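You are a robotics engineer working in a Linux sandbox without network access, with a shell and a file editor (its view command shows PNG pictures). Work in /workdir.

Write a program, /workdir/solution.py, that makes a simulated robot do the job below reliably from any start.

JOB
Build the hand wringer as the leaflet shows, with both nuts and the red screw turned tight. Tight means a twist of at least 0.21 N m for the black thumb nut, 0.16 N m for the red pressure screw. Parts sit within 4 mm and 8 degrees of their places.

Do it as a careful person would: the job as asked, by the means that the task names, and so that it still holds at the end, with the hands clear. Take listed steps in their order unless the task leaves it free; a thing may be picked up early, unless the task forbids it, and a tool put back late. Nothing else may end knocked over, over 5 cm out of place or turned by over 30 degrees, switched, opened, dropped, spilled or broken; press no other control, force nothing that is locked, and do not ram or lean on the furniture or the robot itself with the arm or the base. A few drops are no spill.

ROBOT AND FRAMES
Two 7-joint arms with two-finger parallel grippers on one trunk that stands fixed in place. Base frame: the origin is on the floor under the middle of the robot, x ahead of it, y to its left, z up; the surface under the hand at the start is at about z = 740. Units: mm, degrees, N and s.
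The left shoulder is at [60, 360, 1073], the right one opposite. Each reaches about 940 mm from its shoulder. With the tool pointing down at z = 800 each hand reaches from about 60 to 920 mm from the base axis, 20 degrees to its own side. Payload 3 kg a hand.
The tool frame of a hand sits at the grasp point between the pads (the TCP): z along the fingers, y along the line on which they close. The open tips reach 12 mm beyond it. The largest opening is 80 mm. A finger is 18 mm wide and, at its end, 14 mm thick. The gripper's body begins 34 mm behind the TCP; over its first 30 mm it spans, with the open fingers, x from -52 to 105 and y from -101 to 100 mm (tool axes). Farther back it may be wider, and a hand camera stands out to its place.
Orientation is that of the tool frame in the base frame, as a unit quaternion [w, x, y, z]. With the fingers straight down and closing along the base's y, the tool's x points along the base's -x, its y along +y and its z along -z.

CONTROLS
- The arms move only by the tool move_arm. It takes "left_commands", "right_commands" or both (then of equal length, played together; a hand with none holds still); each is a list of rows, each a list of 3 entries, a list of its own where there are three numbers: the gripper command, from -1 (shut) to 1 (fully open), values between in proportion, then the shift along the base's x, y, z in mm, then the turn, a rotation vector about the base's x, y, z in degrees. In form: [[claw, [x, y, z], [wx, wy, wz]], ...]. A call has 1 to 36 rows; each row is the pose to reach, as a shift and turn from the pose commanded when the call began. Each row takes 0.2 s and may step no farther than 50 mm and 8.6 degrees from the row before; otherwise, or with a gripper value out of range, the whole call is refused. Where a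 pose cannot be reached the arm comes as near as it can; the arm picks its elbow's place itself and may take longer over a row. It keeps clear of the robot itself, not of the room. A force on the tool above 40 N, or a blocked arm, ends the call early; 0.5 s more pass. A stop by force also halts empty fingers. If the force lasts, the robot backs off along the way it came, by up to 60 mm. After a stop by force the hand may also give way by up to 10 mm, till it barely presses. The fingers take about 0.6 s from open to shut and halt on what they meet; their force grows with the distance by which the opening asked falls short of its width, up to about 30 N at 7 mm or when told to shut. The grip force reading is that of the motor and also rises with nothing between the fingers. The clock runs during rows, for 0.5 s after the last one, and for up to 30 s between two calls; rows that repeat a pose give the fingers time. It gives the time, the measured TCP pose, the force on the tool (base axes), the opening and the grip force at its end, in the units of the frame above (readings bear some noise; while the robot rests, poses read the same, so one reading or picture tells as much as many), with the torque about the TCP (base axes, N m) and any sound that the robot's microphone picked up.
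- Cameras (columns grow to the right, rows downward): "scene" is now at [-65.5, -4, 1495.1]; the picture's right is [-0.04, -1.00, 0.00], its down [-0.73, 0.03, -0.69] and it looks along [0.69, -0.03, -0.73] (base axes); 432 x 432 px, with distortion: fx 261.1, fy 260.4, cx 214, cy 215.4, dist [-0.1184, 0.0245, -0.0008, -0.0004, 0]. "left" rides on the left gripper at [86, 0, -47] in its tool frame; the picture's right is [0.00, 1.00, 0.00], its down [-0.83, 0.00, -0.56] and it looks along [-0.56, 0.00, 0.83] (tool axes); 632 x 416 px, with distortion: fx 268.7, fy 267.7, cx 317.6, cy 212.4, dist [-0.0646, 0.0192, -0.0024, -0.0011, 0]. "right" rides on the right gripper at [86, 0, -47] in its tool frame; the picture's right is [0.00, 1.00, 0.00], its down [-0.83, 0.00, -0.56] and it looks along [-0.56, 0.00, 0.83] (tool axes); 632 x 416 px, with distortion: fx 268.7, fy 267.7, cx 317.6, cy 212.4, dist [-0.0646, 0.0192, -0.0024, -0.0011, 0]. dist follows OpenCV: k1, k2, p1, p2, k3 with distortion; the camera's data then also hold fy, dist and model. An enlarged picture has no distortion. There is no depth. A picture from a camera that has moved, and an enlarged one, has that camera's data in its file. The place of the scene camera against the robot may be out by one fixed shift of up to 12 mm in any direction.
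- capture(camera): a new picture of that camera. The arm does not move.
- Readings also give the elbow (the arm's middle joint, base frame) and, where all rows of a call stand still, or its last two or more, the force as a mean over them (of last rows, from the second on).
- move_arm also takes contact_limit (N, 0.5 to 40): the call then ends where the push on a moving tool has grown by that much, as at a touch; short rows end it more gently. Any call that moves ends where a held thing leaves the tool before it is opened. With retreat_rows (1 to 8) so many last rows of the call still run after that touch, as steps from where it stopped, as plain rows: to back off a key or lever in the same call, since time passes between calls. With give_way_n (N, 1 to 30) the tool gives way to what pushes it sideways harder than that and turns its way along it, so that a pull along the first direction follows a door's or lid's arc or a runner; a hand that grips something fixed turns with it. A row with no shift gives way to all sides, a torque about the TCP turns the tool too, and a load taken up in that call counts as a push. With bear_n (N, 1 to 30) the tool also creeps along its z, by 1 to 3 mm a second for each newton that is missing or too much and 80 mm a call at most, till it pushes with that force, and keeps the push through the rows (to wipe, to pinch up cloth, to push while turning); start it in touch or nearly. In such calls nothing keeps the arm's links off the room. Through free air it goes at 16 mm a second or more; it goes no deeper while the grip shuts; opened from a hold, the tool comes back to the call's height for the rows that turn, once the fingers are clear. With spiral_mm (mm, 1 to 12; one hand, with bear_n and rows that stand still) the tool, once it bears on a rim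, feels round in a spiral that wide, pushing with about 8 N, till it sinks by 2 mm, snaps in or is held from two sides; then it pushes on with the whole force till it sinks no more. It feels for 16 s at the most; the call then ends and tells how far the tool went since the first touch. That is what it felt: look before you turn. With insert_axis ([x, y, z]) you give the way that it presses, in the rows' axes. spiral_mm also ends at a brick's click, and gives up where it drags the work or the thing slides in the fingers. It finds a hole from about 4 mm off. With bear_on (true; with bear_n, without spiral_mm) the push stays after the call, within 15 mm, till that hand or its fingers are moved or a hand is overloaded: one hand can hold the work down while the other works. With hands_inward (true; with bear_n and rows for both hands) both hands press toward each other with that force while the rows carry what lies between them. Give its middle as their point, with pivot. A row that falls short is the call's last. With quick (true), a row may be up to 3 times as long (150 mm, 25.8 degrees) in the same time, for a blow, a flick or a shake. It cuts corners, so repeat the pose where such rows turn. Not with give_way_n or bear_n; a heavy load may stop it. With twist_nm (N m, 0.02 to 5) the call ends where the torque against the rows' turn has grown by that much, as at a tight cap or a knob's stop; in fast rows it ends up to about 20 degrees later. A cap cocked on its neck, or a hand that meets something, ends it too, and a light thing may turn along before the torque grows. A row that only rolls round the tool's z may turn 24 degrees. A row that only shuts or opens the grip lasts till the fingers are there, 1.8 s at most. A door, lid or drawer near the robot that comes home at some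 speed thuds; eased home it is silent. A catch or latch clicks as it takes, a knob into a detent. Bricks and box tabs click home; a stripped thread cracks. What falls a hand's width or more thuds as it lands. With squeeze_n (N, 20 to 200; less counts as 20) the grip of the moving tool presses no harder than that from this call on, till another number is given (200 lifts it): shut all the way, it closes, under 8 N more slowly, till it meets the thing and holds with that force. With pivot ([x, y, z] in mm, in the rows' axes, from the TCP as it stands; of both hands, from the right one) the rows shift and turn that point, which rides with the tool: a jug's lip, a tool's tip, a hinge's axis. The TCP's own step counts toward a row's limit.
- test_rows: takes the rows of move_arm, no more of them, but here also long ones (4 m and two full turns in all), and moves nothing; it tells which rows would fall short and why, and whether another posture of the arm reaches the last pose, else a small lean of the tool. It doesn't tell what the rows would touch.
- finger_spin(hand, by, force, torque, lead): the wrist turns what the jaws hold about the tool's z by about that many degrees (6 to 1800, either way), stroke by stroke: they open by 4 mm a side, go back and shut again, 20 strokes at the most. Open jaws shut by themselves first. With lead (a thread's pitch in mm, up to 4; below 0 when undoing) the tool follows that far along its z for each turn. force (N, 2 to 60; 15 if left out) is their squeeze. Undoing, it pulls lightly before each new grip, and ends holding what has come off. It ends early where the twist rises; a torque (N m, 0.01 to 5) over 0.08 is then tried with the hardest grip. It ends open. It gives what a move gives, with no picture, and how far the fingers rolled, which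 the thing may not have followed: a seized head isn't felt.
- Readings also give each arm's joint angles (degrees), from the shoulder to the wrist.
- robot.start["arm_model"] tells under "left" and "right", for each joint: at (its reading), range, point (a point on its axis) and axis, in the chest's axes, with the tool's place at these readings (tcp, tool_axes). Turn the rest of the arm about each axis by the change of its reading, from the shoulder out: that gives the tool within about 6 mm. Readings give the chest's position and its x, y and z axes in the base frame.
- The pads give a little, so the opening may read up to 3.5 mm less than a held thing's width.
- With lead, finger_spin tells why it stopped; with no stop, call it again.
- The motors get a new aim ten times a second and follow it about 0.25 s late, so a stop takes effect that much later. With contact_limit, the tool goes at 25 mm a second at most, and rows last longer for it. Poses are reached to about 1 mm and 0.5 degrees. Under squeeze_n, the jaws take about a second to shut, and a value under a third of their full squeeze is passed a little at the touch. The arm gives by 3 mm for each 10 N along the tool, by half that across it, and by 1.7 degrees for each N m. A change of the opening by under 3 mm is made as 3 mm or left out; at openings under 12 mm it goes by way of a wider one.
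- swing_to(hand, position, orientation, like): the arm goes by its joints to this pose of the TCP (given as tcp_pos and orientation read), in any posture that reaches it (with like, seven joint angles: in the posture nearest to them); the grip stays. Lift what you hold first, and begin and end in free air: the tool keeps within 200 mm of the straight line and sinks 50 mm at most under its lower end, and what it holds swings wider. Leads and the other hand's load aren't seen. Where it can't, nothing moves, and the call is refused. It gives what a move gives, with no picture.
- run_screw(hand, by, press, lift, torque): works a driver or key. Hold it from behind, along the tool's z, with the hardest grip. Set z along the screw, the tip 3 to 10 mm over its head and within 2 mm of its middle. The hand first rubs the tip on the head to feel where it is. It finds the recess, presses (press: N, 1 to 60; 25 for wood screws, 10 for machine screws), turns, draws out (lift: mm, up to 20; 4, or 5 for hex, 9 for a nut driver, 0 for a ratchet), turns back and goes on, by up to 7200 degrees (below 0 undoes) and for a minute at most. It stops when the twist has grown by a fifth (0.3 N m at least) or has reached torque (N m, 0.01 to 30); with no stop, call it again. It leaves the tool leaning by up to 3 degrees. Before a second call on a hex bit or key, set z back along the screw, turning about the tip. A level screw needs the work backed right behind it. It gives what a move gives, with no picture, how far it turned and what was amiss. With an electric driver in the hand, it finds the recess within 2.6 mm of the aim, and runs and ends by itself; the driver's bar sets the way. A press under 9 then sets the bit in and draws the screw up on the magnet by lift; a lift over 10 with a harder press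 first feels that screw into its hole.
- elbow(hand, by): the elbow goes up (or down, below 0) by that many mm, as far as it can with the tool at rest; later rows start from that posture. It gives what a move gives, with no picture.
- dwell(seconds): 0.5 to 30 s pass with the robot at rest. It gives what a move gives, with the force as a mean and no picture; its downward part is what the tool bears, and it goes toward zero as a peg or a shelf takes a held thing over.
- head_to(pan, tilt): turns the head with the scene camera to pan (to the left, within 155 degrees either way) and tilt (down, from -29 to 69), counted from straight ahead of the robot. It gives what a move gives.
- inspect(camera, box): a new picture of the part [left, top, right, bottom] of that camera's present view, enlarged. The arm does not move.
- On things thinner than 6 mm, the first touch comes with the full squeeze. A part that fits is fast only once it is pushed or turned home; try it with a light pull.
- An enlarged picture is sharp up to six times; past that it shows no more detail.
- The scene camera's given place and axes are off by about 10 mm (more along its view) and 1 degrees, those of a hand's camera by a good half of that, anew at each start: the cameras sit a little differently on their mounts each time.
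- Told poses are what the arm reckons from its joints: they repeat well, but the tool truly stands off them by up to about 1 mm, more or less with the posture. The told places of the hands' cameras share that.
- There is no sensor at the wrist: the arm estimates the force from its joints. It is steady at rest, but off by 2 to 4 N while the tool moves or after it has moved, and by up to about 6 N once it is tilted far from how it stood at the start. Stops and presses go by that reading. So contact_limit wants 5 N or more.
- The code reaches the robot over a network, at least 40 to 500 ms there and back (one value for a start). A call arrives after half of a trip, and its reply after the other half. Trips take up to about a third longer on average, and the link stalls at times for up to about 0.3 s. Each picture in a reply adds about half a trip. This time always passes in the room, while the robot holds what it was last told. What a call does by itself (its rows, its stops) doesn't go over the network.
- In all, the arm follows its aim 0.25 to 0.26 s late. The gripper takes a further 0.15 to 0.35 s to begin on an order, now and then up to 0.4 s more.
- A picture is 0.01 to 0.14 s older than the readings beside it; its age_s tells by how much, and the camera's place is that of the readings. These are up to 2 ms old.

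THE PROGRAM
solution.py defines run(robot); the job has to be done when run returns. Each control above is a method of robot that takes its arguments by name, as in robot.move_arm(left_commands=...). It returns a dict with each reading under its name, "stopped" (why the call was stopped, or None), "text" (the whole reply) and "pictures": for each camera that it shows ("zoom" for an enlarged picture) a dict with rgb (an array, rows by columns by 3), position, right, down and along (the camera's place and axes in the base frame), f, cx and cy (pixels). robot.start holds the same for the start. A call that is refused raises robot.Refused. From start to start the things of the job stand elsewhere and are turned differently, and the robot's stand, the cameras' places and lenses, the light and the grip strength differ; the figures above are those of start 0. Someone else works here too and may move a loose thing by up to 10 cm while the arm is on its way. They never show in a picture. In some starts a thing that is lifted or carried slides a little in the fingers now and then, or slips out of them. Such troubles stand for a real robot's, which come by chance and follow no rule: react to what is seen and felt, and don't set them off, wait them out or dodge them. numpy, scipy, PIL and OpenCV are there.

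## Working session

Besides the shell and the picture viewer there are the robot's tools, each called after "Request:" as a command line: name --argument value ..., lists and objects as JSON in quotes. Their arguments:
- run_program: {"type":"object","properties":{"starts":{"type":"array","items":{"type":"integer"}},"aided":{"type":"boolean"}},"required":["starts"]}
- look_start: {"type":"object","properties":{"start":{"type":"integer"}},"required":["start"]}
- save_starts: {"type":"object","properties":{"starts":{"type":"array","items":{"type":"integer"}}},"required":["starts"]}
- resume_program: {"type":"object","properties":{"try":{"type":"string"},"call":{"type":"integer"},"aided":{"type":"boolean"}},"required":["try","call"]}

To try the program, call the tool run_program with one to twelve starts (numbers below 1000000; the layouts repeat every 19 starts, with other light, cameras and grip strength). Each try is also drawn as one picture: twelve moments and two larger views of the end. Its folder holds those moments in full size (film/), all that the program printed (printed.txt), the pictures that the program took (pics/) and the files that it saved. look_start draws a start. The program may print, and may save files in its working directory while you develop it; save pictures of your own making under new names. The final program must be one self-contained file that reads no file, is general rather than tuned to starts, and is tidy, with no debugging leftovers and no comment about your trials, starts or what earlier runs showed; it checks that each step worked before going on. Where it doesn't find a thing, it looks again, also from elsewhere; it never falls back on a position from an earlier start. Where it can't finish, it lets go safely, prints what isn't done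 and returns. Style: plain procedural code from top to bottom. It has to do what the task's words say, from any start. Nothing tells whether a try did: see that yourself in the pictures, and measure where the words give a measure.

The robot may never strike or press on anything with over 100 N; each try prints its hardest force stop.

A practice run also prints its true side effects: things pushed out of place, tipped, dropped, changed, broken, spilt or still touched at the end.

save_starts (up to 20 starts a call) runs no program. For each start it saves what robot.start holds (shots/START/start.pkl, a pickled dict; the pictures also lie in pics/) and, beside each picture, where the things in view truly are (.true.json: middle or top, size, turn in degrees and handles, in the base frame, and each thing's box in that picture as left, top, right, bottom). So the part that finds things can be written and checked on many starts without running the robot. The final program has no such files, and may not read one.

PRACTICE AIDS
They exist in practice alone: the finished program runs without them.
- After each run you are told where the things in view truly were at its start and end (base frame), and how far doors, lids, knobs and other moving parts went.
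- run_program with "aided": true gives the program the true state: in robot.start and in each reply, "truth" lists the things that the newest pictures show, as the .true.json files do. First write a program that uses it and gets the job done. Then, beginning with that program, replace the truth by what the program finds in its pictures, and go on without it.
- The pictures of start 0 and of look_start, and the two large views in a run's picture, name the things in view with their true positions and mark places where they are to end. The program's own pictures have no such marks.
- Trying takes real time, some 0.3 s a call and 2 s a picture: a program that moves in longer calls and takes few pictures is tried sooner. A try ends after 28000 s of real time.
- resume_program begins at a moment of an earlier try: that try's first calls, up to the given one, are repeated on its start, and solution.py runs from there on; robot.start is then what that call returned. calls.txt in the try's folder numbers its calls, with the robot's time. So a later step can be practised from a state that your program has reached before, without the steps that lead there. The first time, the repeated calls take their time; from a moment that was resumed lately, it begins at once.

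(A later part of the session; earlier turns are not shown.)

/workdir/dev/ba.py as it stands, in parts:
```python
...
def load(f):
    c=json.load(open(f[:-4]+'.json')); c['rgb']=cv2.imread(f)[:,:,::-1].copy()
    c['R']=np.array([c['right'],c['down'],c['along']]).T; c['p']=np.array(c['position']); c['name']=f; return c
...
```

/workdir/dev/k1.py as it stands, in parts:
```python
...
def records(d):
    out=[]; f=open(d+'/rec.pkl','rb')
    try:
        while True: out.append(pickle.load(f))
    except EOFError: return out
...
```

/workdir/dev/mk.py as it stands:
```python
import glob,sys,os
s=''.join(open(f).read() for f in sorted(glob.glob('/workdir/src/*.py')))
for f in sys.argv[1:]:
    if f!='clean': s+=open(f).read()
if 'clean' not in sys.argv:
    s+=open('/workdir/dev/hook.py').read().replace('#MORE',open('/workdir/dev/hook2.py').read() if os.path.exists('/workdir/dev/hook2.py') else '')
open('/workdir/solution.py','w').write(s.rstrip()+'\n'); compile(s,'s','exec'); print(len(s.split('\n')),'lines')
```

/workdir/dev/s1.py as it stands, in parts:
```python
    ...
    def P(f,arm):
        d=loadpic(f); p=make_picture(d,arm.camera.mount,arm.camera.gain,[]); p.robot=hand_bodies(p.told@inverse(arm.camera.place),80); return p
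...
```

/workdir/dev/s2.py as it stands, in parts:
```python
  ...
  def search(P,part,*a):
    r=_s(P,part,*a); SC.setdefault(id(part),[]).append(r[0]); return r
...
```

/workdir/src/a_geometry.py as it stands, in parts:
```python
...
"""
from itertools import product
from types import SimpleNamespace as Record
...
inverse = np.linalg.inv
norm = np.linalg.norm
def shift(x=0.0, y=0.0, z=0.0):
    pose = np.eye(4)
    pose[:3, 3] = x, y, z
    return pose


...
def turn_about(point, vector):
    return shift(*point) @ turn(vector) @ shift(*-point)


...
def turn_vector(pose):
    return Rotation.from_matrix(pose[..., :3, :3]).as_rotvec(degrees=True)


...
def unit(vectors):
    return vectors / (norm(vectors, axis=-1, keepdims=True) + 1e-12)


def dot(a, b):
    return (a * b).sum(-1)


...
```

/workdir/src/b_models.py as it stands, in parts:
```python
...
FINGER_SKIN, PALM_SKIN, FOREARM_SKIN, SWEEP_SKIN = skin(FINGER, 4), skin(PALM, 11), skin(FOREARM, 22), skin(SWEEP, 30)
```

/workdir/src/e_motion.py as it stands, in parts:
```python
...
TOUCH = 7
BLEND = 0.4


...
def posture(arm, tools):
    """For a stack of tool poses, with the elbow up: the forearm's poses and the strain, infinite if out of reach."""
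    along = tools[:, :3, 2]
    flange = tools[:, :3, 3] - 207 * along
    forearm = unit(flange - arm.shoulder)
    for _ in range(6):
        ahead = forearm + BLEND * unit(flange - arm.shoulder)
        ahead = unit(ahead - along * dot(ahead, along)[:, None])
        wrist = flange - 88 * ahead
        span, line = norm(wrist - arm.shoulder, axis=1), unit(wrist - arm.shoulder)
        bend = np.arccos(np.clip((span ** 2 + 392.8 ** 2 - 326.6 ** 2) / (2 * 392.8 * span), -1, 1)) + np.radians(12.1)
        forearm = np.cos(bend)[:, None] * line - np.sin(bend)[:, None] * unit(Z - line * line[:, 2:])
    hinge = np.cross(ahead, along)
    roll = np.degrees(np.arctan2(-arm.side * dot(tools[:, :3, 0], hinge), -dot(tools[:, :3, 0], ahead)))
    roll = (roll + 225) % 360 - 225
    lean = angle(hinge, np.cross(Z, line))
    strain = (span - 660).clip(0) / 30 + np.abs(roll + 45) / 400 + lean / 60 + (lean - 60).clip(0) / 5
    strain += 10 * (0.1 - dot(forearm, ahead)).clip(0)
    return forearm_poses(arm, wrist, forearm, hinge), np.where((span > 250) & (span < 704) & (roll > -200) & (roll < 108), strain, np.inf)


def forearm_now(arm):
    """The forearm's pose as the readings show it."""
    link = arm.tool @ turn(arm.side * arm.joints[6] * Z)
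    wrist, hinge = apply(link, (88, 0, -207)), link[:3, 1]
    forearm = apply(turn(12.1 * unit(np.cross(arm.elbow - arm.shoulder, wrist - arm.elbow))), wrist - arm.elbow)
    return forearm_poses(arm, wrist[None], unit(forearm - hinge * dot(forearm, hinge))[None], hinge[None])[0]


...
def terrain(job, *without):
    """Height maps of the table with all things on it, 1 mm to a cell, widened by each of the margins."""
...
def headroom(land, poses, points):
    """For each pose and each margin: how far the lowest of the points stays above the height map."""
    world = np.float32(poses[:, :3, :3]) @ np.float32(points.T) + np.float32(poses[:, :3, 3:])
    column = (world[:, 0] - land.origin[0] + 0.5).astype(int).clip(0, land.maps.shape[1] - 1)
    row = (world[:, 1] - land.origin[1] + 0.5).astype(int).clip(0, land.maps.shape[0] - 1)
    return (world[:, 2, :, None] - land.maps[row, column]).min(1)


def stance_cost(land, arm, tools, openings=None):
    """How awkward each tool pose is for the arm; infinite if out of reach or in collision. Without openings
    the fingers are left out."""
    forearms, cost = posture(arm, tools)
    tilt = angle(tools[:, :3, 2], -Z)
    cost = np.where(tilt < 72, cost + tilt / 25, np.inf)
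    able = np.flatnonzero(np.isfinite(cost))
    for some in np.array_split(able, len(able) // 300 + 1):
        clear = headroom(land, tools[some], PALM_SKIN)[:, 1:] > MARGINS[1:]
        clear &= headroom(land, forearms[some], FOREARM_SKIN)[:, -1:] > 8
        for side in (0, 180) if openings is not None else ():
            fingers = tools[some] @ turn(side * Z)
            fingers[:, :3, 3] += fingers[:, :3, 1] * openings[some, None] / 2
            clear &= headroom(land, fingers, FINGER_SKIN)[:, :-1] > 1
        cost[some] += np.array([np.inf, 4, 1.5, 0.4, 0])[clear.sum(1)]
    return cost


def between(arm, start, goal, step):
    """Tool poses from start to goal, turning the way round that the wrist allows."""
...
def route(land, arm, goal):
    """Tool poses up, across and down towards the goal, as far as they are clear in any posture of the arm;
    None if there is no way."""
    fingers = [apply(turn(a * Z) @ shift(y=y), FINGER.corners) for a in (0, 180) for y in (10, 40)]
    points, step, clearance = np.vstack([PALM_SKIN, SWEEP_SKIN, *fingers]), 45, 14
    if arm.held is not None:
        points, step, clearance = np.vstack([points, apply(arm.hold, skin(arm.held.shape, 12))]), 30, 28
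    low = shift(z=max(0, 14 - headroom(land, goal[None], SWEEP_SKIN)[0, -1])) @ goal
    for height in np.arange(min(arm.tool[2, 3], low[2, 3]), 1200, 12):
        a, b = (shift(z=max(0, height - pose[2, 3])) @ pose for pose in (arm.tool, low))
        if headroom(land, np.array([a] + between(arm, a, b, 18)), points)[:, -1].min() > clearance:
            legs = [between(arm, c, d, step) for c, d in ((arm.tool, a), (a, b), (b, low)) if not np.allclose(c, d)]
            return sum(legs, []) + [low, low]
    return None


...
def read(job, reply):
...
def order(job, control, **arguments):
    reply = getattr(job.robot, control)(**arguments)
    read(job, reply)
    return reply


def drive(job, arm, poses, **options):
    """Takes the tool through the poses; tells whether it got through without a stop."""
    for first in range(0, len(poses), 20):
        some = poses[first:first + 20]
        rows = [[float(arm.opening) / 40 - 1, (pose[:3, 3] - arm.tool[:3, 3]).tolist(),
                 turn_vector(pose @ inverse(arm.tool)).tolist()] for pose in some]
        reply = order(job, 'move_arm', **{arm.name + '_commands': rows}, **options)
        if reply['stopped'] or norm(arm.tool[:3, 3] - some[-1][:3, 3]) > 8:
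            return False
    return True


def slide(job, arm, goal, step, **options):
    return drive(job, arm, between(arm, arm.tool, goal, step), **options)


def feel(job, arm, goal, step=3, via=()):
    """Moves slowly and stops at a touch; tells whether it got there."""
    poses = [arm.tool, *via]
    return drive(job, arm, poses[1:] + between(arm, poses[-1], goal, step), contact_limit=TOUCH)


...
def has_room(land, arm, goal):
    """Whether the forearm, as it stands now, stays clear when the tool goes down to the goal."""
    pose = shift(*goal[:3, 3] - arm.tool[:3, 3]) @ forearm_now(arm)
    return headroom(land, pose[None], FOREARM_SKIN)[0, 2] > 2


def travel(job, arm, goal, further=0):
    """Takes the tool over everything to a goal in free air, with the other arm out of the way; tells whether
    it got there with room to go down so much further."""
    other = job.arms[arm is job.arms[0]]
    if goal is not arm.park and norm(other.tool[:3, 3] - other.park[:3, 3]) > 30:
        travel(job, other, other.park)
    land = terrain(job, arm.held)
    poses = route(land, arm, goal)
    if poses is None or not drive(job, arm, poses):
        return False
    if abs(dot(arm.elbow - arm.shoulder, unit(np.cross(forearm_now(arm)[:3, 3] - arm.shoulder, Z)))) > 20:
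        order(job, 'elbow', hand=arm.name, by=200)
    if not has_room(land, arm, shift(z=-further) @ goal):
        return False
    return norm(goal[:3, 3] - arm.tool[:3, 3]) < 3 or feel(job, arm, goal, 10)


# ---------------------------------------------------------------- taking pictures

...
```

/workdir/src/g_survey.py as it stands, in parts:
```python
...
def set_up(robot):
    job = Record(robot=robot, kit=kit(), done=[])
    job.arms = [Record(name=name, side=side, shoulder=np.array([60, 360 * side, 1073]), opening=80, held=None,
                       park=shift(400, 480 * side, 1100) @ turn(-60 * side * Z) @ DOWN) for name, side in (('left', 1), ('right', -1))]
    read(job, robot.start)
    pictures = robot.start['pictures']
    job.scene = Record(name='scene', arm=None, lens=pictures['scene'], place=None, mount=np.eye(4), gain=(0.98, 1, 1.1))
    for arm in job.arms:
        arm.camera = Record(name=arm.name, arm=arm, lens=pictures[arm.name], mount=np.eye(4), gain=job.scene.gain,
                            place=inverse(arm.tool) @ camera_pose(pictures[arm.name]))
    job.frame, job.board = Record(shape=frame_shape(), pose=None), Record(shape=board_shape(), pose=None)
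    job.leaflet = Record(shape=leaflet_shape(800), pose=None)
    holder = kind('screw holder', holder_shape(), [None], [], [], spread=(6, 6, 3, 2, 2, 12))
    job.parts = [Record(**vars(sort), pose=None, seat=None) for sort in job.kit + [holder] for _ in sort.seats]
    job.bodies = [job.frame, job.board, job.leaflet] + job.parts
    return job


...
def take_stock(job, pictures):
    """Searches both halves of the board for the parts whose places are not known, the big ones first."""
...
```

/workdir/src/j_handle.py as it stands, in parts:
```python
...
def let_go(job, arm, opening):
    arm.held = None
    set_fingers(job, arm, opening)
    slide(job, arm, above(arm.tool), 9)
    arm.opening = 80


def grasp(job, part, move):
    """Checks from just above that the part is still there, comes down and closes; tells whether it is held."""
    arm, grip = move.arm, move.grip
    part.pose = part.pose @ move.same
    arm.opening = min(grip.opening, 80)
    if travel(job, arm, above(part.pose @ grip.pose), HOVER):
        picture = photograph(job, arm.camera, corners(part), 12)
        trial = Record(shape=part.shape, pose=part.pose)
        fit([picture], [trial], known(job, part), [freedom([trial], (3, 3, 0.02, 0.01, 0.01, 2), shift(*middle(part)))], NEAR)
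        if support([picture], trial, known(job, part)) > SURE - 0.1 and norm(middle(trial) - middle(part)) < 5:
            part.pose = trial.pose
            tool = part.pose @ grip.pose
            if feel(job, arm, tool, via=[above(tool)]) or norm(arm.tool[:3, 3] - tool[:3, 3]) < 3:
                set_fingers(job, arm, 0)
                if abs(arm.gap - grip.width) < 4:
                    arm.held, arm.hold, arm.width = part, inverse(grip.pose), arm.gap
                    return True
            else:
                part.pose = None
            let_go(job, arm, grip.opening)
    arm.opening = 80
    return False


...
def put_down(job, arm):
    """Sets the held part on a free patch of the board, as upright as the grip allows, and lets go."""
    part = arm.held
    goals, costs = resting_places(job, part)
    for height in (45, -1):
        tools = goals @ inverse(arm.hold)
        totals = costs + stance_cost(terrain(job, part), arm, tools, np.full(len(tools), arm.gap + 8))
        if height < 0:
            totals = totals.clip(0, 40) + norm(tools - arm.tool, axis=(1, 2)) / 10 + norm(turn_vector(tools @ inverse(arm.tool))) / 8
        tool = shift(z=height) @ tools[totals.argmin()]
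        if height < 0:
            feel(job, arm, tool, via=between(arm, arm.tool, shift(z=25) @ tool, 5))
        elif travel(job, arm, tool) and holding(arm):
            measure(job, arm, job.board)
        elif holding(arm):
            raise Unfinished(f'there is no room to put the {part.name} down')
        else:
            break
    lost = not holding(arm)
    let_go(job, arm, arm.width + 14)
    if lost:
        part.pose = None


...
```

View /workdir/start0/pics/000_scene.png

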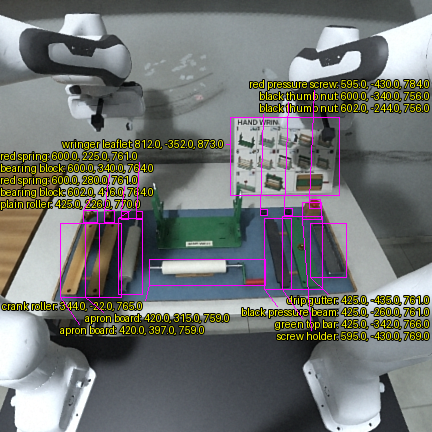

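```bash
cd /workdir && cat dev/lib.py; cat > dev/c1.py <<'EOF'
exec(open('/workdir/dev/k1.py').read().split("if sys.argv[0]")[0])
for d,n in (('runs/018_start0',62),('runs/018_start8',81)):
    R=records(d)
    for i in range(n-2,n+2):
        name,k,r=R[i]
        h='right'
        rows=k.get('right_commands')
        print(i,name,len(rows) if rows else '',{a:b for a,b in k.items() if 'commands' not in a},r[h+'_tcp_pos'],r[h+'_joint angles'],r[h+'_elbow'],r['stopped'],r['time_s'])
        if i==n:
            for row in rows: print('     ',np.round(np.array(row[1])+R[i-1][2][h+'_tcp_pos']),np.round(row[2]))
            print(r['text'][:900])
EOF
python3 dev/c1.py; grep -h frame runs/018_start{0,8}/log.txt
```

```text
import sys,glob,json,pickle,time
for f in sorted(glob.glob('/workdir/src/*.py')): exec(compile(open(f).read(),f,'exec'))
np.set_printoptions(precision=2,suppress=True,linewidth=160)
def pinhole(d):
    d=dict(d)
    if 'dist' in d:
        K=np.array([[d['f'],0,d['cx']],[0,d['fy'],d['cy']],[0,0,1]]); K2=K.copy(); K2[1,1]=d['f']
        d['rgb']=cv2.undistort(d['rgb'],K,np.array(d['dist']),None,K2)
    return d
def loadpic(f):
    c=json.load(open(f[:-4]+'.json')); c['rgb']=cv2.imread(f)[:,:,::-1].copy(); return pinhole(c)
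CAMT=np.eye(4); CAMT[:3,:3]=np.array([[0,1,0],[-0.8271,0,-0.562],[-0.562,0,0.8271]]).T; CAMT[:3,3]=86,0,-47
def handb(T,w): return [Record(shape=FINGER,pose=T@turn(a*Z)@shift(y=w/2)) for a in (0,180)]+[Record(shape=PALM,pose=T)]
def mk(d,hand=True,mount=np.eye(4),gain=(1,1,1)):
    p=make_picture(pinhole(d),mount,gain,[])
    if hand: p.robot=handb(p.told@inverse(CAMT),80)
    return p
def draw(p,targets,bodies,sc=1.0):
    im=cv2.resize((255*(p.rgb.clip(0,255)/255)**0.7).astype(np.uint8),None,fx=sc,fy=sc,interpolation=cv2.INTER_CUBIC)
    for b in targets:
        l=outline(p,b,bodies,900)
        if len(l.points)<5: continue
        find_edges(p,l,2); ok=(l.merits*(abs(l.offsets)<2.5*l.noise[:,None])).max(1)>0.3
        for u,o in zip((project(p,l.points)+.5)*sc-.5,ok):
            x,y=int(round(u[0])),int(round(u[1]))
            if 0<=y<im.shape[0] and 0<=x<im.shape[1]: im[y,x]=(255,255,0) if o else (255,0,255)
    return im
def mont(ims,cols,out='/tmp/a.png'):
    h=max(i.shape[0] for i in ims); w=max(i.shape[1] for i in ims); M=np.zeros((h*((len(ims)+cols-1)//cols),w*cols,3),np.uint8)
    for k,i in enumerate(ims): M[k//cols*h:k//cols*h+i.shape[0],k%cols*w:k%cols*w+i.shape[1]]=i
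    cv2.imwrite(out,M[:,:,::-1])
def vec(T): return np.r_[T[:3,3],turn_vector(T)]
60 move_arm 8 {} [314.5, -108.6, 944.4] [40.1, 6.7, 4.2, 130.2, 0.4, 87.9, -18.1] [147.0, -279.1, 1377.0] None 167.1
61 move_arm 12 {'contact_limit': 7} [315.2, -109.7, 833.8] [42.7, 20.1, 1.4, 131.6, 0.3, 73.2, -18.3] [195.0, -232.0, 1342.0] None 172.1
62 move_arm 18 {} [453.1, -157.8, 927.3] [32.6, -4.4, -5.4, 148.1, -0.4, 35.6, -0.6] [113.0, -336.1, 1393.9] stopped in row 16 (right hand): the force on the tool passed its limit at 186 N (the readings are from after the stop); the commanded pose is now the measured one 175.9
      [ 315. -110.  874.] [-0.  0. -0.]
      [ 315. -110.  914.] [-0.  0. -0.]
      [ 315. -110.  954.] [-0.  0. -0.]
      [ 329. -114.  954.] [ 1. -5. -3.]
      [ 342. -119.  954.] [  3. -10.  -5.]
      [ 356. -124.  954.] [  5. -14.  -8.]
      [ 369. -129.  954.] [  6. -18. -11.]
      [ 383. -134.  954.] [  8. -23. -14.]
      [ 396. -138.  954.] [ 10. -27. -18.]
      [ 410. -143.  954.] [ 13. -31. -21.]
      [ 423. -148.  954.] [ 15. -34. -25.]
      [ 437. -153.  954.] [ 17. -38. -28.]
      [ 450. -157.  954.] [ 20. -41. -32.]
      [ 450. -157.  914.] [ 20. -41. -32.]
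      [ 450. -157.  875.] [ 20. -41. -32.]
      [ 450. -157.  835.] [ 20. -41. -32.]
      [ 450. -157.  835.] [ 20. -41. -32.]
      [ 450. -157.  835.] [ 20. -41. -32.]
time_s: 175.9
left_tcp_pos: [400.0, 480.4, 1099.6]
left_orientation: [0.002, 0.501, 0.866, 0.003]
left_contact_force: [1.2, 0.0, 0.2]
left_moment: [0.08, 0.02, 0.12]
left_opening: 80.0
left_grip_force: 0.2
left_joint angles: [-0.4, -36.8, -16.7, 147.8, -10.8, 67.8, -70.0]
left_elbow: [-66.0, 383.1, 1373.1]
right_tcp_pos: [453.1, -157.8, 927.3]
right_orientation: [0.005, -0.242, 0.97, 0.003]
right_contact_force: [1.2, -0.8, 2.2]
right_moment: [0.16, 0.13, 0.18]
right_opening: 80.0
right_grip_force: 0.1
right_joint angles: [32.6, -4.4, -5.4, 148.1, -0.4, 35.6, -0.6]
right_elbow: [113.0, -336.1, 1393.9]
right joints allow a turn about the tool's z of: [120.0, -210.0]
chest position: [0.0, 0.1, 1073.0]
chest axes: [[1.0, 0.0001, 0.0], [-0.0001, 1.0, 0.0], [0.0, 0.0, 1.0]]
head pan, tilt: [0.0, 47.1]
stops so far: 1, the hardest at 186 N
stopped in row 16 (right hand): the force on the tool p
63 move_arm 20 {} [344.5, -358.9, 834.0] [27.3, 1.8, -22.0, 157.6, -12.8, 49.8, -86.6] [151.0, -348.0, 1386.1] None 180.7
79 move_arm 20 {} [400.6, -122.9, 866.9] [46.3, 6.1, -9.9, 143.6, -5.4, 44.8, 38.4] [149.2, -286.8, 1379.0] None 234.6
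80 move_arm 4 {'contact_limit': 7} [400.8, -122.7, 833.8] [49.8, 11.4, -13.2, 143.6, -3.5, 39.7, 37.2] [165.0, -264.0, 1366.9] None 236.6
81 move_arm 17 {} [609.9, -101.3, 894.8] [41.0, 24.3, -16.6, 114.3, 10.6, 42.9, 58.9] [228.0, -245.1, 1329.0] stopped in row 16 (right hand): the force on the tool passed its limit at 145 N (the readings are from after the stop); the commanded pose is now the measured one 240.8
      [ 401. -123.  870.] [-0.  0.  0.]
      [ 401. -123.  906.] [-0.  0.  0.]
      [ 401. -123.  942.] [-0.  0.  0.]
      [ 401. -123.  978.] [-0.  0.  0.]
      [ 427. -120.  978.] [ 1. -2. -5.]
      [ 453. -117.  978.] [  2.  -4. -11.]
      [ 479. -115.  978.] [  3.  -6. -16.]
      [ 505. -112.  978.] [  4.  -8. -21.]
      [ 531. -109.  978.] [  5.  -9. -27.]
      [ 558. -106.  978.] [  6. -11. -32.]
      [ 584. -104.  978.] [  7. -12. -38.]
      [ 610. -101.  978.] [  9. -13. -43.]
      [ 610. -101.  943.] [  9. -13. -43.]
      [ 610. -101.  907.] [  9. -13. -43.]
      [ 610. -101.  872.] [  9. -13. -43.]
      [ 610. -101.  872.] [  9. -13. -43.]
      [ 610. -101.  872.] [  9. -13. -43.]
time_s: 240.8
left_tcp_pos: [400.2, 480.0, 1100.2]
left_orientation: [0.003, 0.497, 0.868, 0.002]
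left_contact_force: [0.1, 0.6, -1.1]
left_moment: [-0.22, -0.1, 0.1]
left_opening: 80.0
left_grip_force: 0.0
left_joint angles: [1.3, -37.1, -18.2, 147.6, -11.7, 68.1, -68.6]
left_elbow: [-67.8, 388.9, 1371.9]
right_tcp_pos: [609.9, -101.3, 894.8]
right_orientation: [-0.003, 0.349, 0.937, 0.002]
right_contact_force: [-1.2, -2.1, 2.0]
right_moment: [0.15, -0.04, 0.08]
right_opening: 80.0
right_grip_force: 0.1
right_joint angles: [41.0, 24.3, -16.6, 114.3, 10.6, 42.9, 58.9]
right_elbow: [228.0, -245.1, 1329.0]
right joints allow a turn about the tool's z of: [90.0, -310.0]
chest position: [-0.1, -0.0, 1073.1]
chest axes: [[1.0, 0.0, 0.0], [0.0, 1.0, 0.0], [0.0, 0.0, 1.0]]
head pan, tilt: [-0.1, 47.0]
stops so far: 1, the hardest at 145 N
stopped in row 16 (right hand): the force on the tool pa
82 move_arm 20 {} [493.6, -301.2, 951.6] [37.2, -4.4, -19.1, 143.9, -44.4, 54.5, -18.3] [118.9, -349.1, 1394.1] None 245.7
   5.6 #5 frame [524.42  25.55 749.     0.     0.     0.01] [1.02 1.   1.04] 2.6
   8.0 #5 frame [496.26 120.02 749.     0.     0.     0.88] [0.92 1.   1.15] 2.6
```

```bash
cd /workdir && cat dev/sets.py | head -40; cat dev/s1.py dev/s2.py dev/p1.py; cat > dev/c1.py <<'EOF'
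exec(open('/workdir/dev/k1.py').read().split("if sys.argv[0]")[0])
for d,n,s in (('runs/018_start0',62,0),('runs/018_start8',81,8)):
    R=records(d)
    tr=json.load(open(f'shots/{s}/pics/000_scene.true.json')) if glob.glob(f'shots/{s}/pics/000_scene.true.json') else json.load(open(glob.glob(f'shots/{s}/**/*scene.true.json',recursive=True)[0]))
    print([t for t in (tr if isinstance(tr,list) else tr.get('things',tr)) if 'frame' in str(t) or 'leaflet' in str(t) or 'holder' in str(t)])
EOF
python3 dev/c1.py
```

```text
exec(open('/workdir/dev/lib.py').read())
NAMES={'drip gutter':'gutter','crank roller':'crank','plain roller':'roller','bearing block':'block','red spring':'spring','apron board':'apron','black pressure beam':'beam','green top bar':'bar','black thumb nut':'nut','red pressure screw':'screw','screw holder':'holder'}
SH=dict(frame=frame_shape(),board=board_shape(),gutter=gutter_shape(),crank=roller_shape(1),roller=roller_shape(0),block=block_shape(),spring=spring_shape(),apron=apron_shape(),beam=beam_shape(),bar=bar_shape(),nut=nut_shape(),screw=screw_shape(),holder=holder_shape())
def truth_of(s):
    t=json.load(open(f'/workdir/shots/{s%19}/pics/000_scene.true.json'))
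    return t if isinstance(t,list) else [v for v in t.values() if isinstance(v,list)][0]
def bodies_of(tr):
    cr=[t for t in tr if t['name']=='crank roller'][0]; F=shift(cr['centre'][0]+171,cr['centre'][1]+22,749)
    B=[Record(name='frame',shape=SH['frame'],pose=F),Record(name='board',shape=SH['board'],pose=F.copy())]
    for t in tr:
        n=NAMES.get(t['name'])
        if n is None: continue
        if n=='crank': T=F@shift(-150,15,21)@turn(78*Y)
        elif t['tilt']>5: continue
        else: T=shift(*t['centre'])@turn((t['yaw']+90)*Z)@shift(*-SH[n].middle)
        B.append(Record(name=n,shape=SH[n],pose=T))
    return B
def sets(which=(4,9,14,16,11,7)):
    out=[]
    for run,s in (('004_start1',1),('005_start5',5)):
        he=np.load(f'/workdir/runs/{run}/he.npy')
        P=[mk(loadpic(f),mount=twist(he)) for f in sorted(glob.glob(f'/workdir/runs/{run}/pics/*.png')) if '000_' not in f]
        out.append((run,P,bodies_of(truth_of(s))))
    for s in which:
        F,D=pickle.load(open(f'/workdir/runs/014_start{s}/data.pkl','rb'))
        for h in ('left','right'):
            P=[mk(d['pic']) for d in D if d['tag'] in('cal','surveyz','survey') and d['cam']==h]; B=bodies_of(truth_of(s))
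            fit(P[2:],B[:1],B,[freedom(P,(8,0.7))],(30,15,8,4,2)); out.append((f'{s}{h}',P,B))
    return out
def groups(P):
    G=[]
    for p in P:
        if G and norm(G[-1][0].told[:3,3]-p.told[:3,3])<2: G[-1].append(p)
        else: G.append([p])
    return G
def frees(P,B): return [freedom([b],(2,2,.3,.2,.2 if b.name!='crank' else 2,20 if b.name=='screw' else 1) if b.name!='board' else (.3,.05)) for b in B]+[freedom(P,(3,0.3))]+[freedom(g,(.4,.06)) for g in groups(P)]+[freedom([p],(.1,.02)) for p in P]
exec(open('/workdir/dev/sets.py').read())
def load_survey(s,run='015'):
    st=pickle.load(open(f'/workdir/shots/{s}/start.pkl','rb'))
    job=set_up(Record(start=st))
    fs=sorted(glob.glob(f'/workdir/runs/{run}_start{s}/pics/*zoom.png'))
    l=open(f'/workdir/runs/{run}_start{s}/log.txt').readline(); v=np.array(l.split('[')[1].split(']')[0].split(),float)
    job.frame.pose=job.board.pose=twist(v)
    def P(f,arm):
        d=loadpic(f); p=make_picture(d,arm.camera.mount,arm.camera.gain,[]); p.robot=hand_bodies(p.told@inverse(arm.camera.place),80); return p
    views=[[P(f,job.arms[0]) for f in fs[1:7]],[P(f,job.arms[1]) for f in fs[7:13]]]
    calibrate(job,views)
    return job,views,[P(f,job.arms[1]) for f in fs[13:15]]
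if __name__=='__main__' and sys.argv[0].endswith('s1.py'):
    job,views,L=load_survey(int(sys.argv[1]))
    mont([draw(p,[job.frame,job.board],[job.frame,job.board],0.75) for p in views[0]+views[1]+L],4)
exec(open('/workdir/dev/s1.py').read())
TN={'pressure beam':'black pressure beam','top bar':'green top bar','thumb nut':'black thumb nut','pressure screw':'red pressure screw'}
def err(part,tr):
    c=[t for t in tr if t['name']==TN.get(part.name,part.name)]
    if part.pose is None: return 'NONE'
    if not c: return '?'
    pts=corners(part); m=(pts.min(0)+pts.max(0))/2
    t=min(c,key=lambda t:norm(m-t['centre'])); return '%.0f/t%.0f(%.0f)'%(norm(m-t['centre']),angle(part.pose[:3,2],Z),t['tilt'])
if sys.argv[0].endswith('s2.py'):
  SC={}; _s=search
  def search(P,part,*a):
    r=_s(P,part,*a); SC.setdefault(id(part),[]).append(r[0]); return r
  ims=[]
  for s in map(int,sys.argv[1:]):
    job,views,L=load_survey(s); tr=truth_of(s); t=time.time(); out=[]
    job.leaflet.pose=None; SC.clear(); take_stock(job,[P[:3] for P in views])
    for part in job.parts: out.append('%s %.2f(%.2f) %s'%(part.name.split()[-1],max(SC[id(part)]),min(SC[id(part)]),err(part,tr)))
    pics=list(L); travel=lambda *a:True; photograph=lambda *a:pics.pop(0); find_leaflet(job,job.arms[1])
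    print(s,' | '.join(out),round(time.time()-t))
    ims+=[draw(P[1],known(job)[3:],known(job)) for P in views]
    pickle.dump([b.pose for b in job.bodies],open(f'/tmp/poses{s}.pkl','wb'))
  mont(ims,4,'/tmp/a%s.png'%sys.argv[1])
exec(open('/workdir/dev/s1.py').read())
def rel(T): return vec(inverse(job.frame.pose)@T@DOWN).round().astype(int).tolist()
for s in map(int,sys.argv[1:]):
    job=set_up(Record(start=pickle.load(open(f'/workdir/shots/{s}/start.pkl','rb'))))
    for b,p in zip(job.bodies,pickle.load(open(f'/tmp/poses{s}.pkl','rb'))): b.pose=p
    job.leaflet.shape=leaflet_shape(235)
    job.parts[1].pose=job.frame.pose@shift(-150,15,21)@turn(78*Y)
    for sort in job.kit:
        for seat in sort.seats:
            part=min([p for p in job.parts if p.name==sort.name and p.seat is None],key=lambda p:-p.pose[2,2]); goal=job.frame.pose@seat
            if angle(part.pose[:3,2],Z)<11 and part.shape.high[1]<50: part.pose=turn_about(middle(part),swing(part.pose[:3,2],Z))@part.pose
            t=time.time(); d=plan_seating(job,part,goal); m=d or plan_regrip(job,part)
            if len(sys.argv)==2 or not d or m.cost>6:
              print(s,part.name,'direct' if d else 'RELAY',*([None] if m is None else [m.arm.name,round(m.cost,1),m.grip.opening,rel(part.pose@m.same@m.grip.pose),rel(m.goal@m.grip.pose)]),round(time.time()-t,1))
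            part.pose=goal; part.seat=seat
[{'name': 'screw holder', 'centre': [595.0, -430.0, 769.0], 'size': [50.0, 50.0, 40.0], 'yaw': -90.0, 'tilt': 0, 'foot_top_z': [749.0, 789.0], 'box': [302, 202, 321, 219]}, {'name': 'wringer leaflet', 'centre': [812.0, -352.0, 873.0], 'size': [420.0, 193.0, 265.0], 'yaw': -90.0, 'tilt': 0, 'foot_top_z': [740.0, 1005.0], 'box': [230, 117, 339, 195]}]
[{'name': 'wringer leaflet', 'centre': [783.0, -207.0, 873.0], 'size': [420.0, 193.0, 265.0], 'yaw': -80.0, 'tilt': 0, 'foot_top_z': [740.0, 1005.0], 'box': [230, 127, 341, 207]}, {'name': 'screw holder', 'centre': [595.0, -330.0, 769.0], 'size': [50.0, 50.0, 40.0], 'yaw': -90.0, 'tilt': 0, 'foot_top_z': [749.0, 789.0], 'box': [307, 211, 325, 228]}]
```

```bash
cd /workdir && cat > dev/c1.py <<'EOF'
exec(open('/workdir/dev/k1.py').read().split("if sys.argv[0]")[0])
for d,n,s,true,est in (('runs/018_start0',62,0,(515,0),(524.4,25.5)),('runs/018_start8',81,8,(515,100),(496.3,120))):
    R=records(d)
    job=set_up(Record(start=pickle.load(open(f'/workdir/shots/{s}/start.pkl','rb'))))
    read(job,R[n-1][2]); arm=job.arms[1]
    for nm,xy in (('true',true),('est',est)):
        job.frame.pose=job.board.pose=shift(*xy,749); land=terrain(job)
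        for row in R[n][1]['right_commands'][13:16]:
            T=shift(*row[1])@turn_about(arm.tool[:3,3],row[2])@arm.tool
            print(s,nm,T[:3,3].round(),'palm',headroom(land,T[None],PALM_SKIN).round(),'sweep',headroom(land,T[None],SWEEP_SKIN).round())
EOF
python3 dev/c1.py
```

```text
0 true [ 450. -157.  914.] palm [[-12. -12. -12. -12. -12.]] sweep [[120. 120.  93.  93.  93.]]
0 true [ 450. -157.  875.] palm [[-51. -51. -51. -51. -51.]] sweep [[80. 80. 54. 54. 54.]]
0 true [ 450. -157.  835.] palm [[-91. -91. -91. -91. -91.]] sweep [[41. 41. 14. 14. 14.]]
0 est [ 450. -157.  914.] palm [[172. 115. 115. 115.  15.]] sweep [[120. 120. 120. 120.  93.]]
0 est [ 450. -157.  875.] palm [[132.  75.  75.  75. -25.]] sweep [[80. 80. 80. 80. 54.]]
0 est [ 450. -157.  835.] palm [[ 92.  35.  35.  35. -64.]] sweep [[41. 41. 41. 41. 14.]]
8 true [ 610. -101.  907.] palm [[9. 9. 9. 9. 9.]] sweep [[183. 113. 113.  86.  86.]]
8 true [ 610. -101.  872.] palm [[-26. -26. -26. -26. -26.]] sweep [[148.  78.  78.  51.  51.]]
8 true [ 610. -101.  872.] palm [[-26. -26. -26. -26. -26.]] sweep [[148.  78.  78.  51.  51.]]
8 est [ 610. -101.  907.] palm [[192. 192. 120. 120.   9.]] sweep [[210. 183. 142. 113.  86.]]
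8 est [ 610. -101.  872.] palm [[157. 157.  84.  84. -26.]] sweep [[174. 148. 107.  78.  51.]]
8 est [ 610. -101.  872.] palm [[157. 157.  84.  84. -26.]] sweep [[174. 148. 107.  78.  51.]]
```

```bash
cd /workdir && python3 - <<'EOF'
import re
def sub(f,a,b):
    s=open(f).read(); assert s.count(a)==1,(f,a,s.count(a)); open(f,'w').write(s.replace(a,b))
f='src/e_motion.py'
sub(f,"BLEND = 0.4\n","")
sub(f,"BLEND * unit","0.18 * unit")
sub(f,"""    cost = np.where(tilt < 72, cost + tilt / 25, np.inf)
""","""    cost = np.where(tilt < 72, cost + tilt / 25, np.inf)
    for pose in arm.balked:
        cost += 5 * np.exp(-norm((tools - pose) / (0.6, 0.6, 0.6, 150), axis=(1, 2)) ** 2)
""")
sub(f,"""    low = shift(z=max(0, 14 - headroom(land, goal[None], SWEEP_SKIN)[0, -1])) @ goal
""","""    low = shift(z=max(0, 14 - headroom(land, goal[None], points)[0, -1])) @ goal
""")
sub(f,"""            legs = [between(arm, c, d, step) for c, d in ((arm.tool, a), (a, b), (b, low)) if not np.allclose(c, d)]
            return sum(legs, []) + [low, low]
""","""            legs = [between(arm, c, d, step) + [d] for c, d in ((arm.tool, a), (a, b), (b, low)) if not np.allclose(c, d)]
            return sum(legs, []) + [low]
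""")
s=open(f).read()
a=s.index("def travel("); b=s.index("# ---------------------------------------------------------------- taking pictures")
s=s[:a]+'''def unwind(job, arm):
    """Lifts the hand over everything and swings the arm back into its usual posture."""
    slide(job, arm, shift(z=max(0, 1170 - arm.tool[2, 3])) @ arm.tool, 25)
    if arm.tool[2, 3] > 1130:
        with suppress(job.robot.Refused):
            order(job, 'swing_to', hand=arm.name, position=(arm.park[:3, 3] + 80 * Z).tolist(), like=arm.usual_joints,
                  orientation=np.roll(Rotation.from_matrix(arm.park[:3, :3]).as_quat(), 1).tolist())


def travel(job, arm, goal, further=0):
    """Takes the tool over everything to a goal in free air, with the other arm out of the way; tells whether
    it got there with room to go down so much further."""
    other = job.arms[arm is job.arms[0]]
    if goal is not arm.park and norm(other.tool[:3, 3] - other.park[:3, 3]) > 100:
        travel(job, other, other.park)
    land = terrain(job, arm.held)
    for again in (False, True):
        if again or abs(arm.joints[2]) > 75 or abs(arm.joints[4]) > 110:
            unwind(job, arm)
        poses = route(land, arm, goal)
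        if poses is None or not drive(job, arm, poses):
            continue
        if abs(dot(arm.elbow - arm.shoulder, unit(np.cross(forearm_now(arm)[:3, 3] - arm.shoulder, Z)))) > 20:
            with suppress(job.robot.Refused):
                order(job, 'elbow', hand=arm.name, by=200)
        if has_room(land, arm, shift(z=-further) @ goal):
            if norm(goal[:3, 3] - arm.tool[:3, 3]) < 3 or feel(job, arm, goal, 10):
                return True
            break
    arm.balked.append(goal)
    return False


'''+s[b:]
open(f,'w').write(s)
sub(f,"""        if reply['stopped'] or norm(arm.tool[:3, 3] - some[-1][:3, 3]) > 8:
""","""        short = inverse(some[-1]) @ arm.tool
        if reply['stopped'] or norm(short[:3, 3]) > 8 or norm(turn_vector(short)) > 4:
""")
sub('src/a_geometry.py',"from itertools","from contextlib import suppress\nfrom itertools")
sub('src/g_survey.py',"opening=80, held=None,\n","opening=80, held=None,\n                       usual_joints=list(robot.start[name + '_joint angles']), balked=[],\n")
sub('src/j_handle.py',"norm(turn_vector(tools @ inverse(arm.tool))) / 8","norm(turn_vector(tools @ inverse(arm.tool)), axis=1) / 8")
sub('src/j_handle.py',"""            else:
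                part.pose = None
            let_go(job, arm, grip.opening)""","""            arm.balked.append(tool)
            let_go(job, arm, grip.opening)""")
sub('dev/s2.py',"take_stock(job,[P[:3] for P in views])","take_stock(job,views[0][:3]+views[1][:3])")
EOF
cat > dev/sub.py <<'EOF'
def sub(f,a,b):
    f='/workdir/'+f; s=open(f).read(); assert s.count(a)==1,(f,a,s.count(a)); open(f,'w').write(s.replace(a,b))
def redef(f,name,text):
    import re
    f='/workdir/'+f; s=open(f).read(); m=re.search(r'^def %s\(.*?(?=\n\n\n|\Z)'%name,s,re.S|re.M); assert m,name
    open(f,'w').write(s[:m.start()]+text.strip('\n')+(s[m.end():] or '\n'))
EOF
python3 dev/mk.py; (OMP_NUM_THREADS=1 python3 dev/s2.py 0 1 3 5 6 8 > /tmp/s2a.txt 2>&1 &) ; (OMP_NUM_THREADS=1 python3 dev/s2.py 9 10 14 15 16 18 > /tmp/s2b.txt 2>&1 &)
```

```text
1434 lines
```

Request:
run_program --starts '[0,2,12,13]'

```text
start 0: the program ran to its end; ended at 764 s after 444 calls; force stops 0; side effects: none; picture: runs/019_start0/film.png
truly, at the start (base frame, mm): drip gutter middle [425.0, -435.0, 761.0], turned 0.0 degrees; crank roller middle [344.0, -22.0, 765.0], turned -90.0 degrees; plain roller middle [425.0, 226.0, 770.0], turned 0.0 degrees; bearing block middle [602.0, 416.0, 764.0], turned 47.0 degrees; red spring middle [600.0, 280.0, 761.0], turned -90.0 degrees; apron board middle [420.0, 315.0, 759.0], turned 0.0 degrees; bearing block middle [600.0, 340.0, 764.0], turned -90.0 degrees; red spring middle [600.0, 225.0, 761.0], turned -90.0 degrees; apron board middle [420.0, 397.0, 759.0], turned 0.0 degrees; black pressure beam middle [425.0, -260.0, 761.0], turned 0.0 degrees; green top bar middle [425.0, -342.0, 766.0], turned 0.0 degrees; black thumb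 nut middle [602.0, -244.0, 756.0], turned 22.0 degrees; black thumb nut middle [600.0, -340.0, 756.0], turned -90.0 degrees; red pressure screw middle [595.0, -430.0, 784.0], turned -90.0 degrees; screw holder middle [595.0, -430.0, 769.0], turned -90.0 degrees; wringer leaflet middle [812.0, -352.0, 873.0], turned -90.0 degrees
truly, at the end (base frame, mm): drip gutter middle [515.0, 0.0, 772.0], turned 90.0 degrees; crank roller middle [510.0, -37.0, 806.0], turned -90.0 degrees; plain roller middle [516.0, 0.0, 869.0], turned 90.0 degrees; bearing block middle [541.0, 362.0, 764.0], turned 166.0 degrees; red spring middle [600.0, 280.0, 761.0], turned -90.0 degrees; apron board middle [452.0, 0.0, 838.0], turned -90.0 degrees; bearing block middle [516.0, -128.0, 890.0], turned -90.0 degrees; red spring middle [600.0, 225.0, 761.0], turned -90.0 degrees; apron board middle [577.0, -1.0, 838.0], turned -90.0 degrees; black pressure beam middle [425.0, -260.0, 761.0], turned 0.0 degrees; green top bar middle [425.0, -342.0, 766.0], turned 0.0 degrees; black thumb nut middle [602.0, -244.0, 756.0], turned 22.0 degrees; black thumb nut middle [600.0, -340.0, 756.0], turned -90.0 degrees; red pressure screw middle [595.0, -430.0, 784.0], turned -90.0 degrees; wringer frame middle [515.0, 0.0, 860.0], turned -90.0 degrees; screw holder middle [595.0, -430.0, 769.0], turned -90.0 degrees
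Stopped: the table could not be looked over
Not done: bearing block, red spring, red spring, pressure beam, top bar, thumb nut, thumb nut, pressure screw

start 2: the program ran to its end; ended at 2623 s after 1033 calls; force stops 1, the hardest at 50 N; side effects: none; picture: runs/019_start2/film.png
truly, at the start (base frame, mm): drip gutter middle [425.0, -485.0, 761.0], turned 0.0 degrees; crank roller middle [344.0, -72.0, 765.0], turned -90.0 degrees; plain roller middle [425.0, 176.0, 770.0], turned 0.0 degrees; bearing block middle [600.0, 350.0, 764.0], turned -90.0 degrees; red spring middle [600.0, 230.0, 761.0], turned -90.0 degrees; apron board middle [420.0, 265.0, 759.0], turned 0.0 degrees; bearing block middle [600.0, 290.0, 764.0], turned -90.0 degrees; red spring middle [600.0, 175.0, 761.0], turned -90.0 degrees; apron board middle [420.0, 347.0, 759.0], turned 0.0 degrees; black pressure beam middle [425.0, -310.0, 761.0], turned 0.0 degrees; green top bar middle [425.0, -392.0, 766.0], turned 0.0 degrees; black thumb nut middle [600.0, -330.0, 756.0], turned -90.0 degrees; black thumb nut middle [615.0, -423.0, 756.0], turned -128.0 degrees; red pressure screw middle [595.0, -480.0, 784.0], turned -90.0 degrees; screw holder middle [595.0, -480.0, 769.0], turned -90.0 degrees; wringer frame middle [515.0, -50.0, 860.0], turned -90.0 degrees
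truly, at the end (base frame, mm): drip gutter middle [515.0, -50.0, 772.0], turned 90.0 degrees; crank roller middle [515.0, -89.0, 805.0], turned -90.0 degrees; plain roller middle [516.0, -49.0, 869.0], turned 90.0 degrees; bearing block middle [515.0, 78.0, 889.0], turned 90.0 degrees; red spring middle [514.0, -178.0, 906.0], turned 37.0 degrees; apron board middle [453.0, -50.0, 838.0], turned -90.0 degrees; bearing block middle [515.0, -177.0, 889.0], turned -90.0 degrees; red spring middle [515.0, 77.0, 907.0], turned -66.0 degrees; apron board middle [577.0, -50.0, 838.0], turned -90.0 degrees; black pressure beam middle [514.0, -50.0, 925.0], turned 90.0 degrees; green top bar middle [516.0, -50.0, 956.0], turned 90.0 degrees; black thumb nut middle [538.0, 78.0, 968.0], turned 117.0 degrees; black thumb nut middle [493.0, -178.0, 968.0], turned 27.0 degrees; red pressure screw middle [516.0, -50.0, 964.0], turned 4.0 degrees; screw holder middle [595.0, -480.0, 769.0], turned -90.0 degrees
The wringer is built.

start 12: the program ran to its end; ended at 1338 s after 643 calls; force stops 0; side effects: none; picture: runs/019_start12/film.png
truly, at the start (base frame, mm): drip gutter middle [425.0, -485.0, 761.0], turned 0.0 degrees; crank roller middle [344.0, -72.0, 765.0], turned -90.0 degrees; plain roller middle [425.0, 176.0, 770.0], turned 0.0 degrees; bearing block middle [600.0, 350.0, 764.0], turned -90.0 degrees; red spring middle [600.0, 230.0, 761.0], turned -90.0 degrees; apron board middle [420.0, 265.0, 759.0], turned 0.0 degrees; bearing block middle [600.0, 290.0, 764.0], turned -90.0 degrees; red spring middle [600.0, 175.0, 761.0], turned -90.0 degrees; apron board middle [420.0, 347.0, 759.0], turned 0.0 degrees; black pressure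 beam middle [425.0, -310.0, 761.0], turned 0.0 degrees; green top bar middle [425.0, -392.0, 766.0], turned 0.0 degrees; black thumb nut middle [603.0, -275.0, 756.0], turned -9.0 degrees; black thumb nut middle [607.0, -418.0, 756.0], turned 175.0 degrees; red pressure screw middle [595.0, -480.0, 784.0], turned -90.0 degrees; wringer frame middle [515.0, -50.0, 860.0], turned -90.0 degrees; screw holder middle [595.0, -480.0, 769.0], turned -90.0 degrees
truly, at the end (base frame, mm): drip gutter middle [515.0, -50.0, 772.0], turned 92.0 degrees; crank roller middle [515.0, -87.0, 805.0], turned -88.0 degrees; plain roller middle [514.0, -49.0, 869.0], turned 92.0 degrees; bearing block middle [511.0, 78.0, 889.0], turned 92.0 degrees; red spring middle [512.0, 78.0, 906.0], turned 125.0 degrees; apron board middle [577.0, -48.0, 838.0], turned -88.0 degrees; bearing block middle [519.0, -177.0, 889.0], turned -88.0 degrees; red spring middle [521.0, -178.0, 906.0], turned 50.0 degrees; apron board middle [453.0, -52.0, 838.0], turned -88.0 degrees; black pressure beam middle [425.0, -310.0, 761.0], turned 0.0 degrees; green top bar middle [425.0, -392.0, 766.0], turned 0.0 degrees; black thumb nut middle [603.0, -275.0, 756.0], turned -9.0 degrees; black thumb nut middle [607.0, -418.0, 756.0], turned 175.0 degrees; red pressure screw middle [595.0, -480.0, 784.0], turned -90.0 degrees; screw holder middle [595.0, -480.0, 769.0], turned -90.0 degrees
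Stopped: the red spring would not go into its place
Not done: red spring, pressure beam, top bar, thumb nut, thumb nut, pressure screw

start 13: the program ran to its end; ended at 1509 s after 709 calls; force stops 0; side effects: none; picture: runs/019_start13/film.png
truly, at the start (base frame, mm): drip gutter middle [425.0, -485.0, 761.0], turned 0.0 degrees; crank roller middle [344.0, -72.0, 765.0], turned -90.0 degrees; plain roller middle [425.0, 176.0, 770.0], turned 0.0 degrees; bearing block middle [600.0, 350.0, 764.0], turned -90.0 degrees; red spring middle [600.0, 230.0, 761.0], turned -90.0 degrees; apron board middle [420.0, 265.0, 759.0], turned 0.0 degrees; bearing block middle [600.0, 290.0, 764.0], turned -90.0 degrees; red spring middle [600.0, 175.0, 761.0], turned -90.0 degrees; apron board middle [420.0, 347.0, 759.0], turned 0.0 degrees; black pressure beam middle [425.0, -310.0, 761.0], turned 0.0 degrees; green top bar middle [425.0, -392.0, 766.0], turned 0.0 degrees; black thumb nut middle [607.0, -261.0, 756.0], turned -63.0 degrees; black thumb nut middle [600.0, -390.0, 756.0], turned -90.0 degrees; red pressure screw middle [595.0, -480.0, 784.0], turned -90.0 degrees; wringer frame middle [515.0, -50.0, 860.0], turned -90.0 degrees; wringer leaflet middle [761.0, -422.0, 873.0], turned -91.0 degrees
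truly, at the end (base frame, mm): drip gutter middle [515.0, -50.0, 772.0], turned 90.0 degrees; crank roller middle [518.0, -88.0, 806.0], turned -90.0 degrees; plain roller middle [516.0, -49.0, 869.0], turned 90.0 degrees; bearing block middle [515.0, -178.0, 890.0], turned -90.0 degrees; red spring middle [515.0, -178.0, 907.0], turned -72.0 degrees; apron board middle [453.0, -50.0, 838.0], turned -90.0 degrees; bearing block middle [514.0, 78.0, 889.0], turned 91.0 degrees; red spring middle [514.0, 78.0, 906.0], turned -174.0 degrees; apron board middle [577.0, -48.0, 838.0], turned -90.0 degrees; black pressure beam middle [515.0, -50.0, 925.0], turned 90.0 degrees; green top bar middle [515.0, -50.0, 956.0], turned 90.0 degrees; black thumb nut middle [607.0, -261.0, 756.0], turned -63.0 degrees; black thumb nut middle [600.0, -390.0, 756.0], turned -90.0 degrees; red pressure screw middle [595.0, -480.0, 784.0], turned -90.0 degrees; screw holder middle [595.0, -480.0, 769.0], turned -90.0 degrees
Stopped: the thumb nut cannot be gripped where it lies
Not done: thumb nut, thumb nut, pressure screw
```

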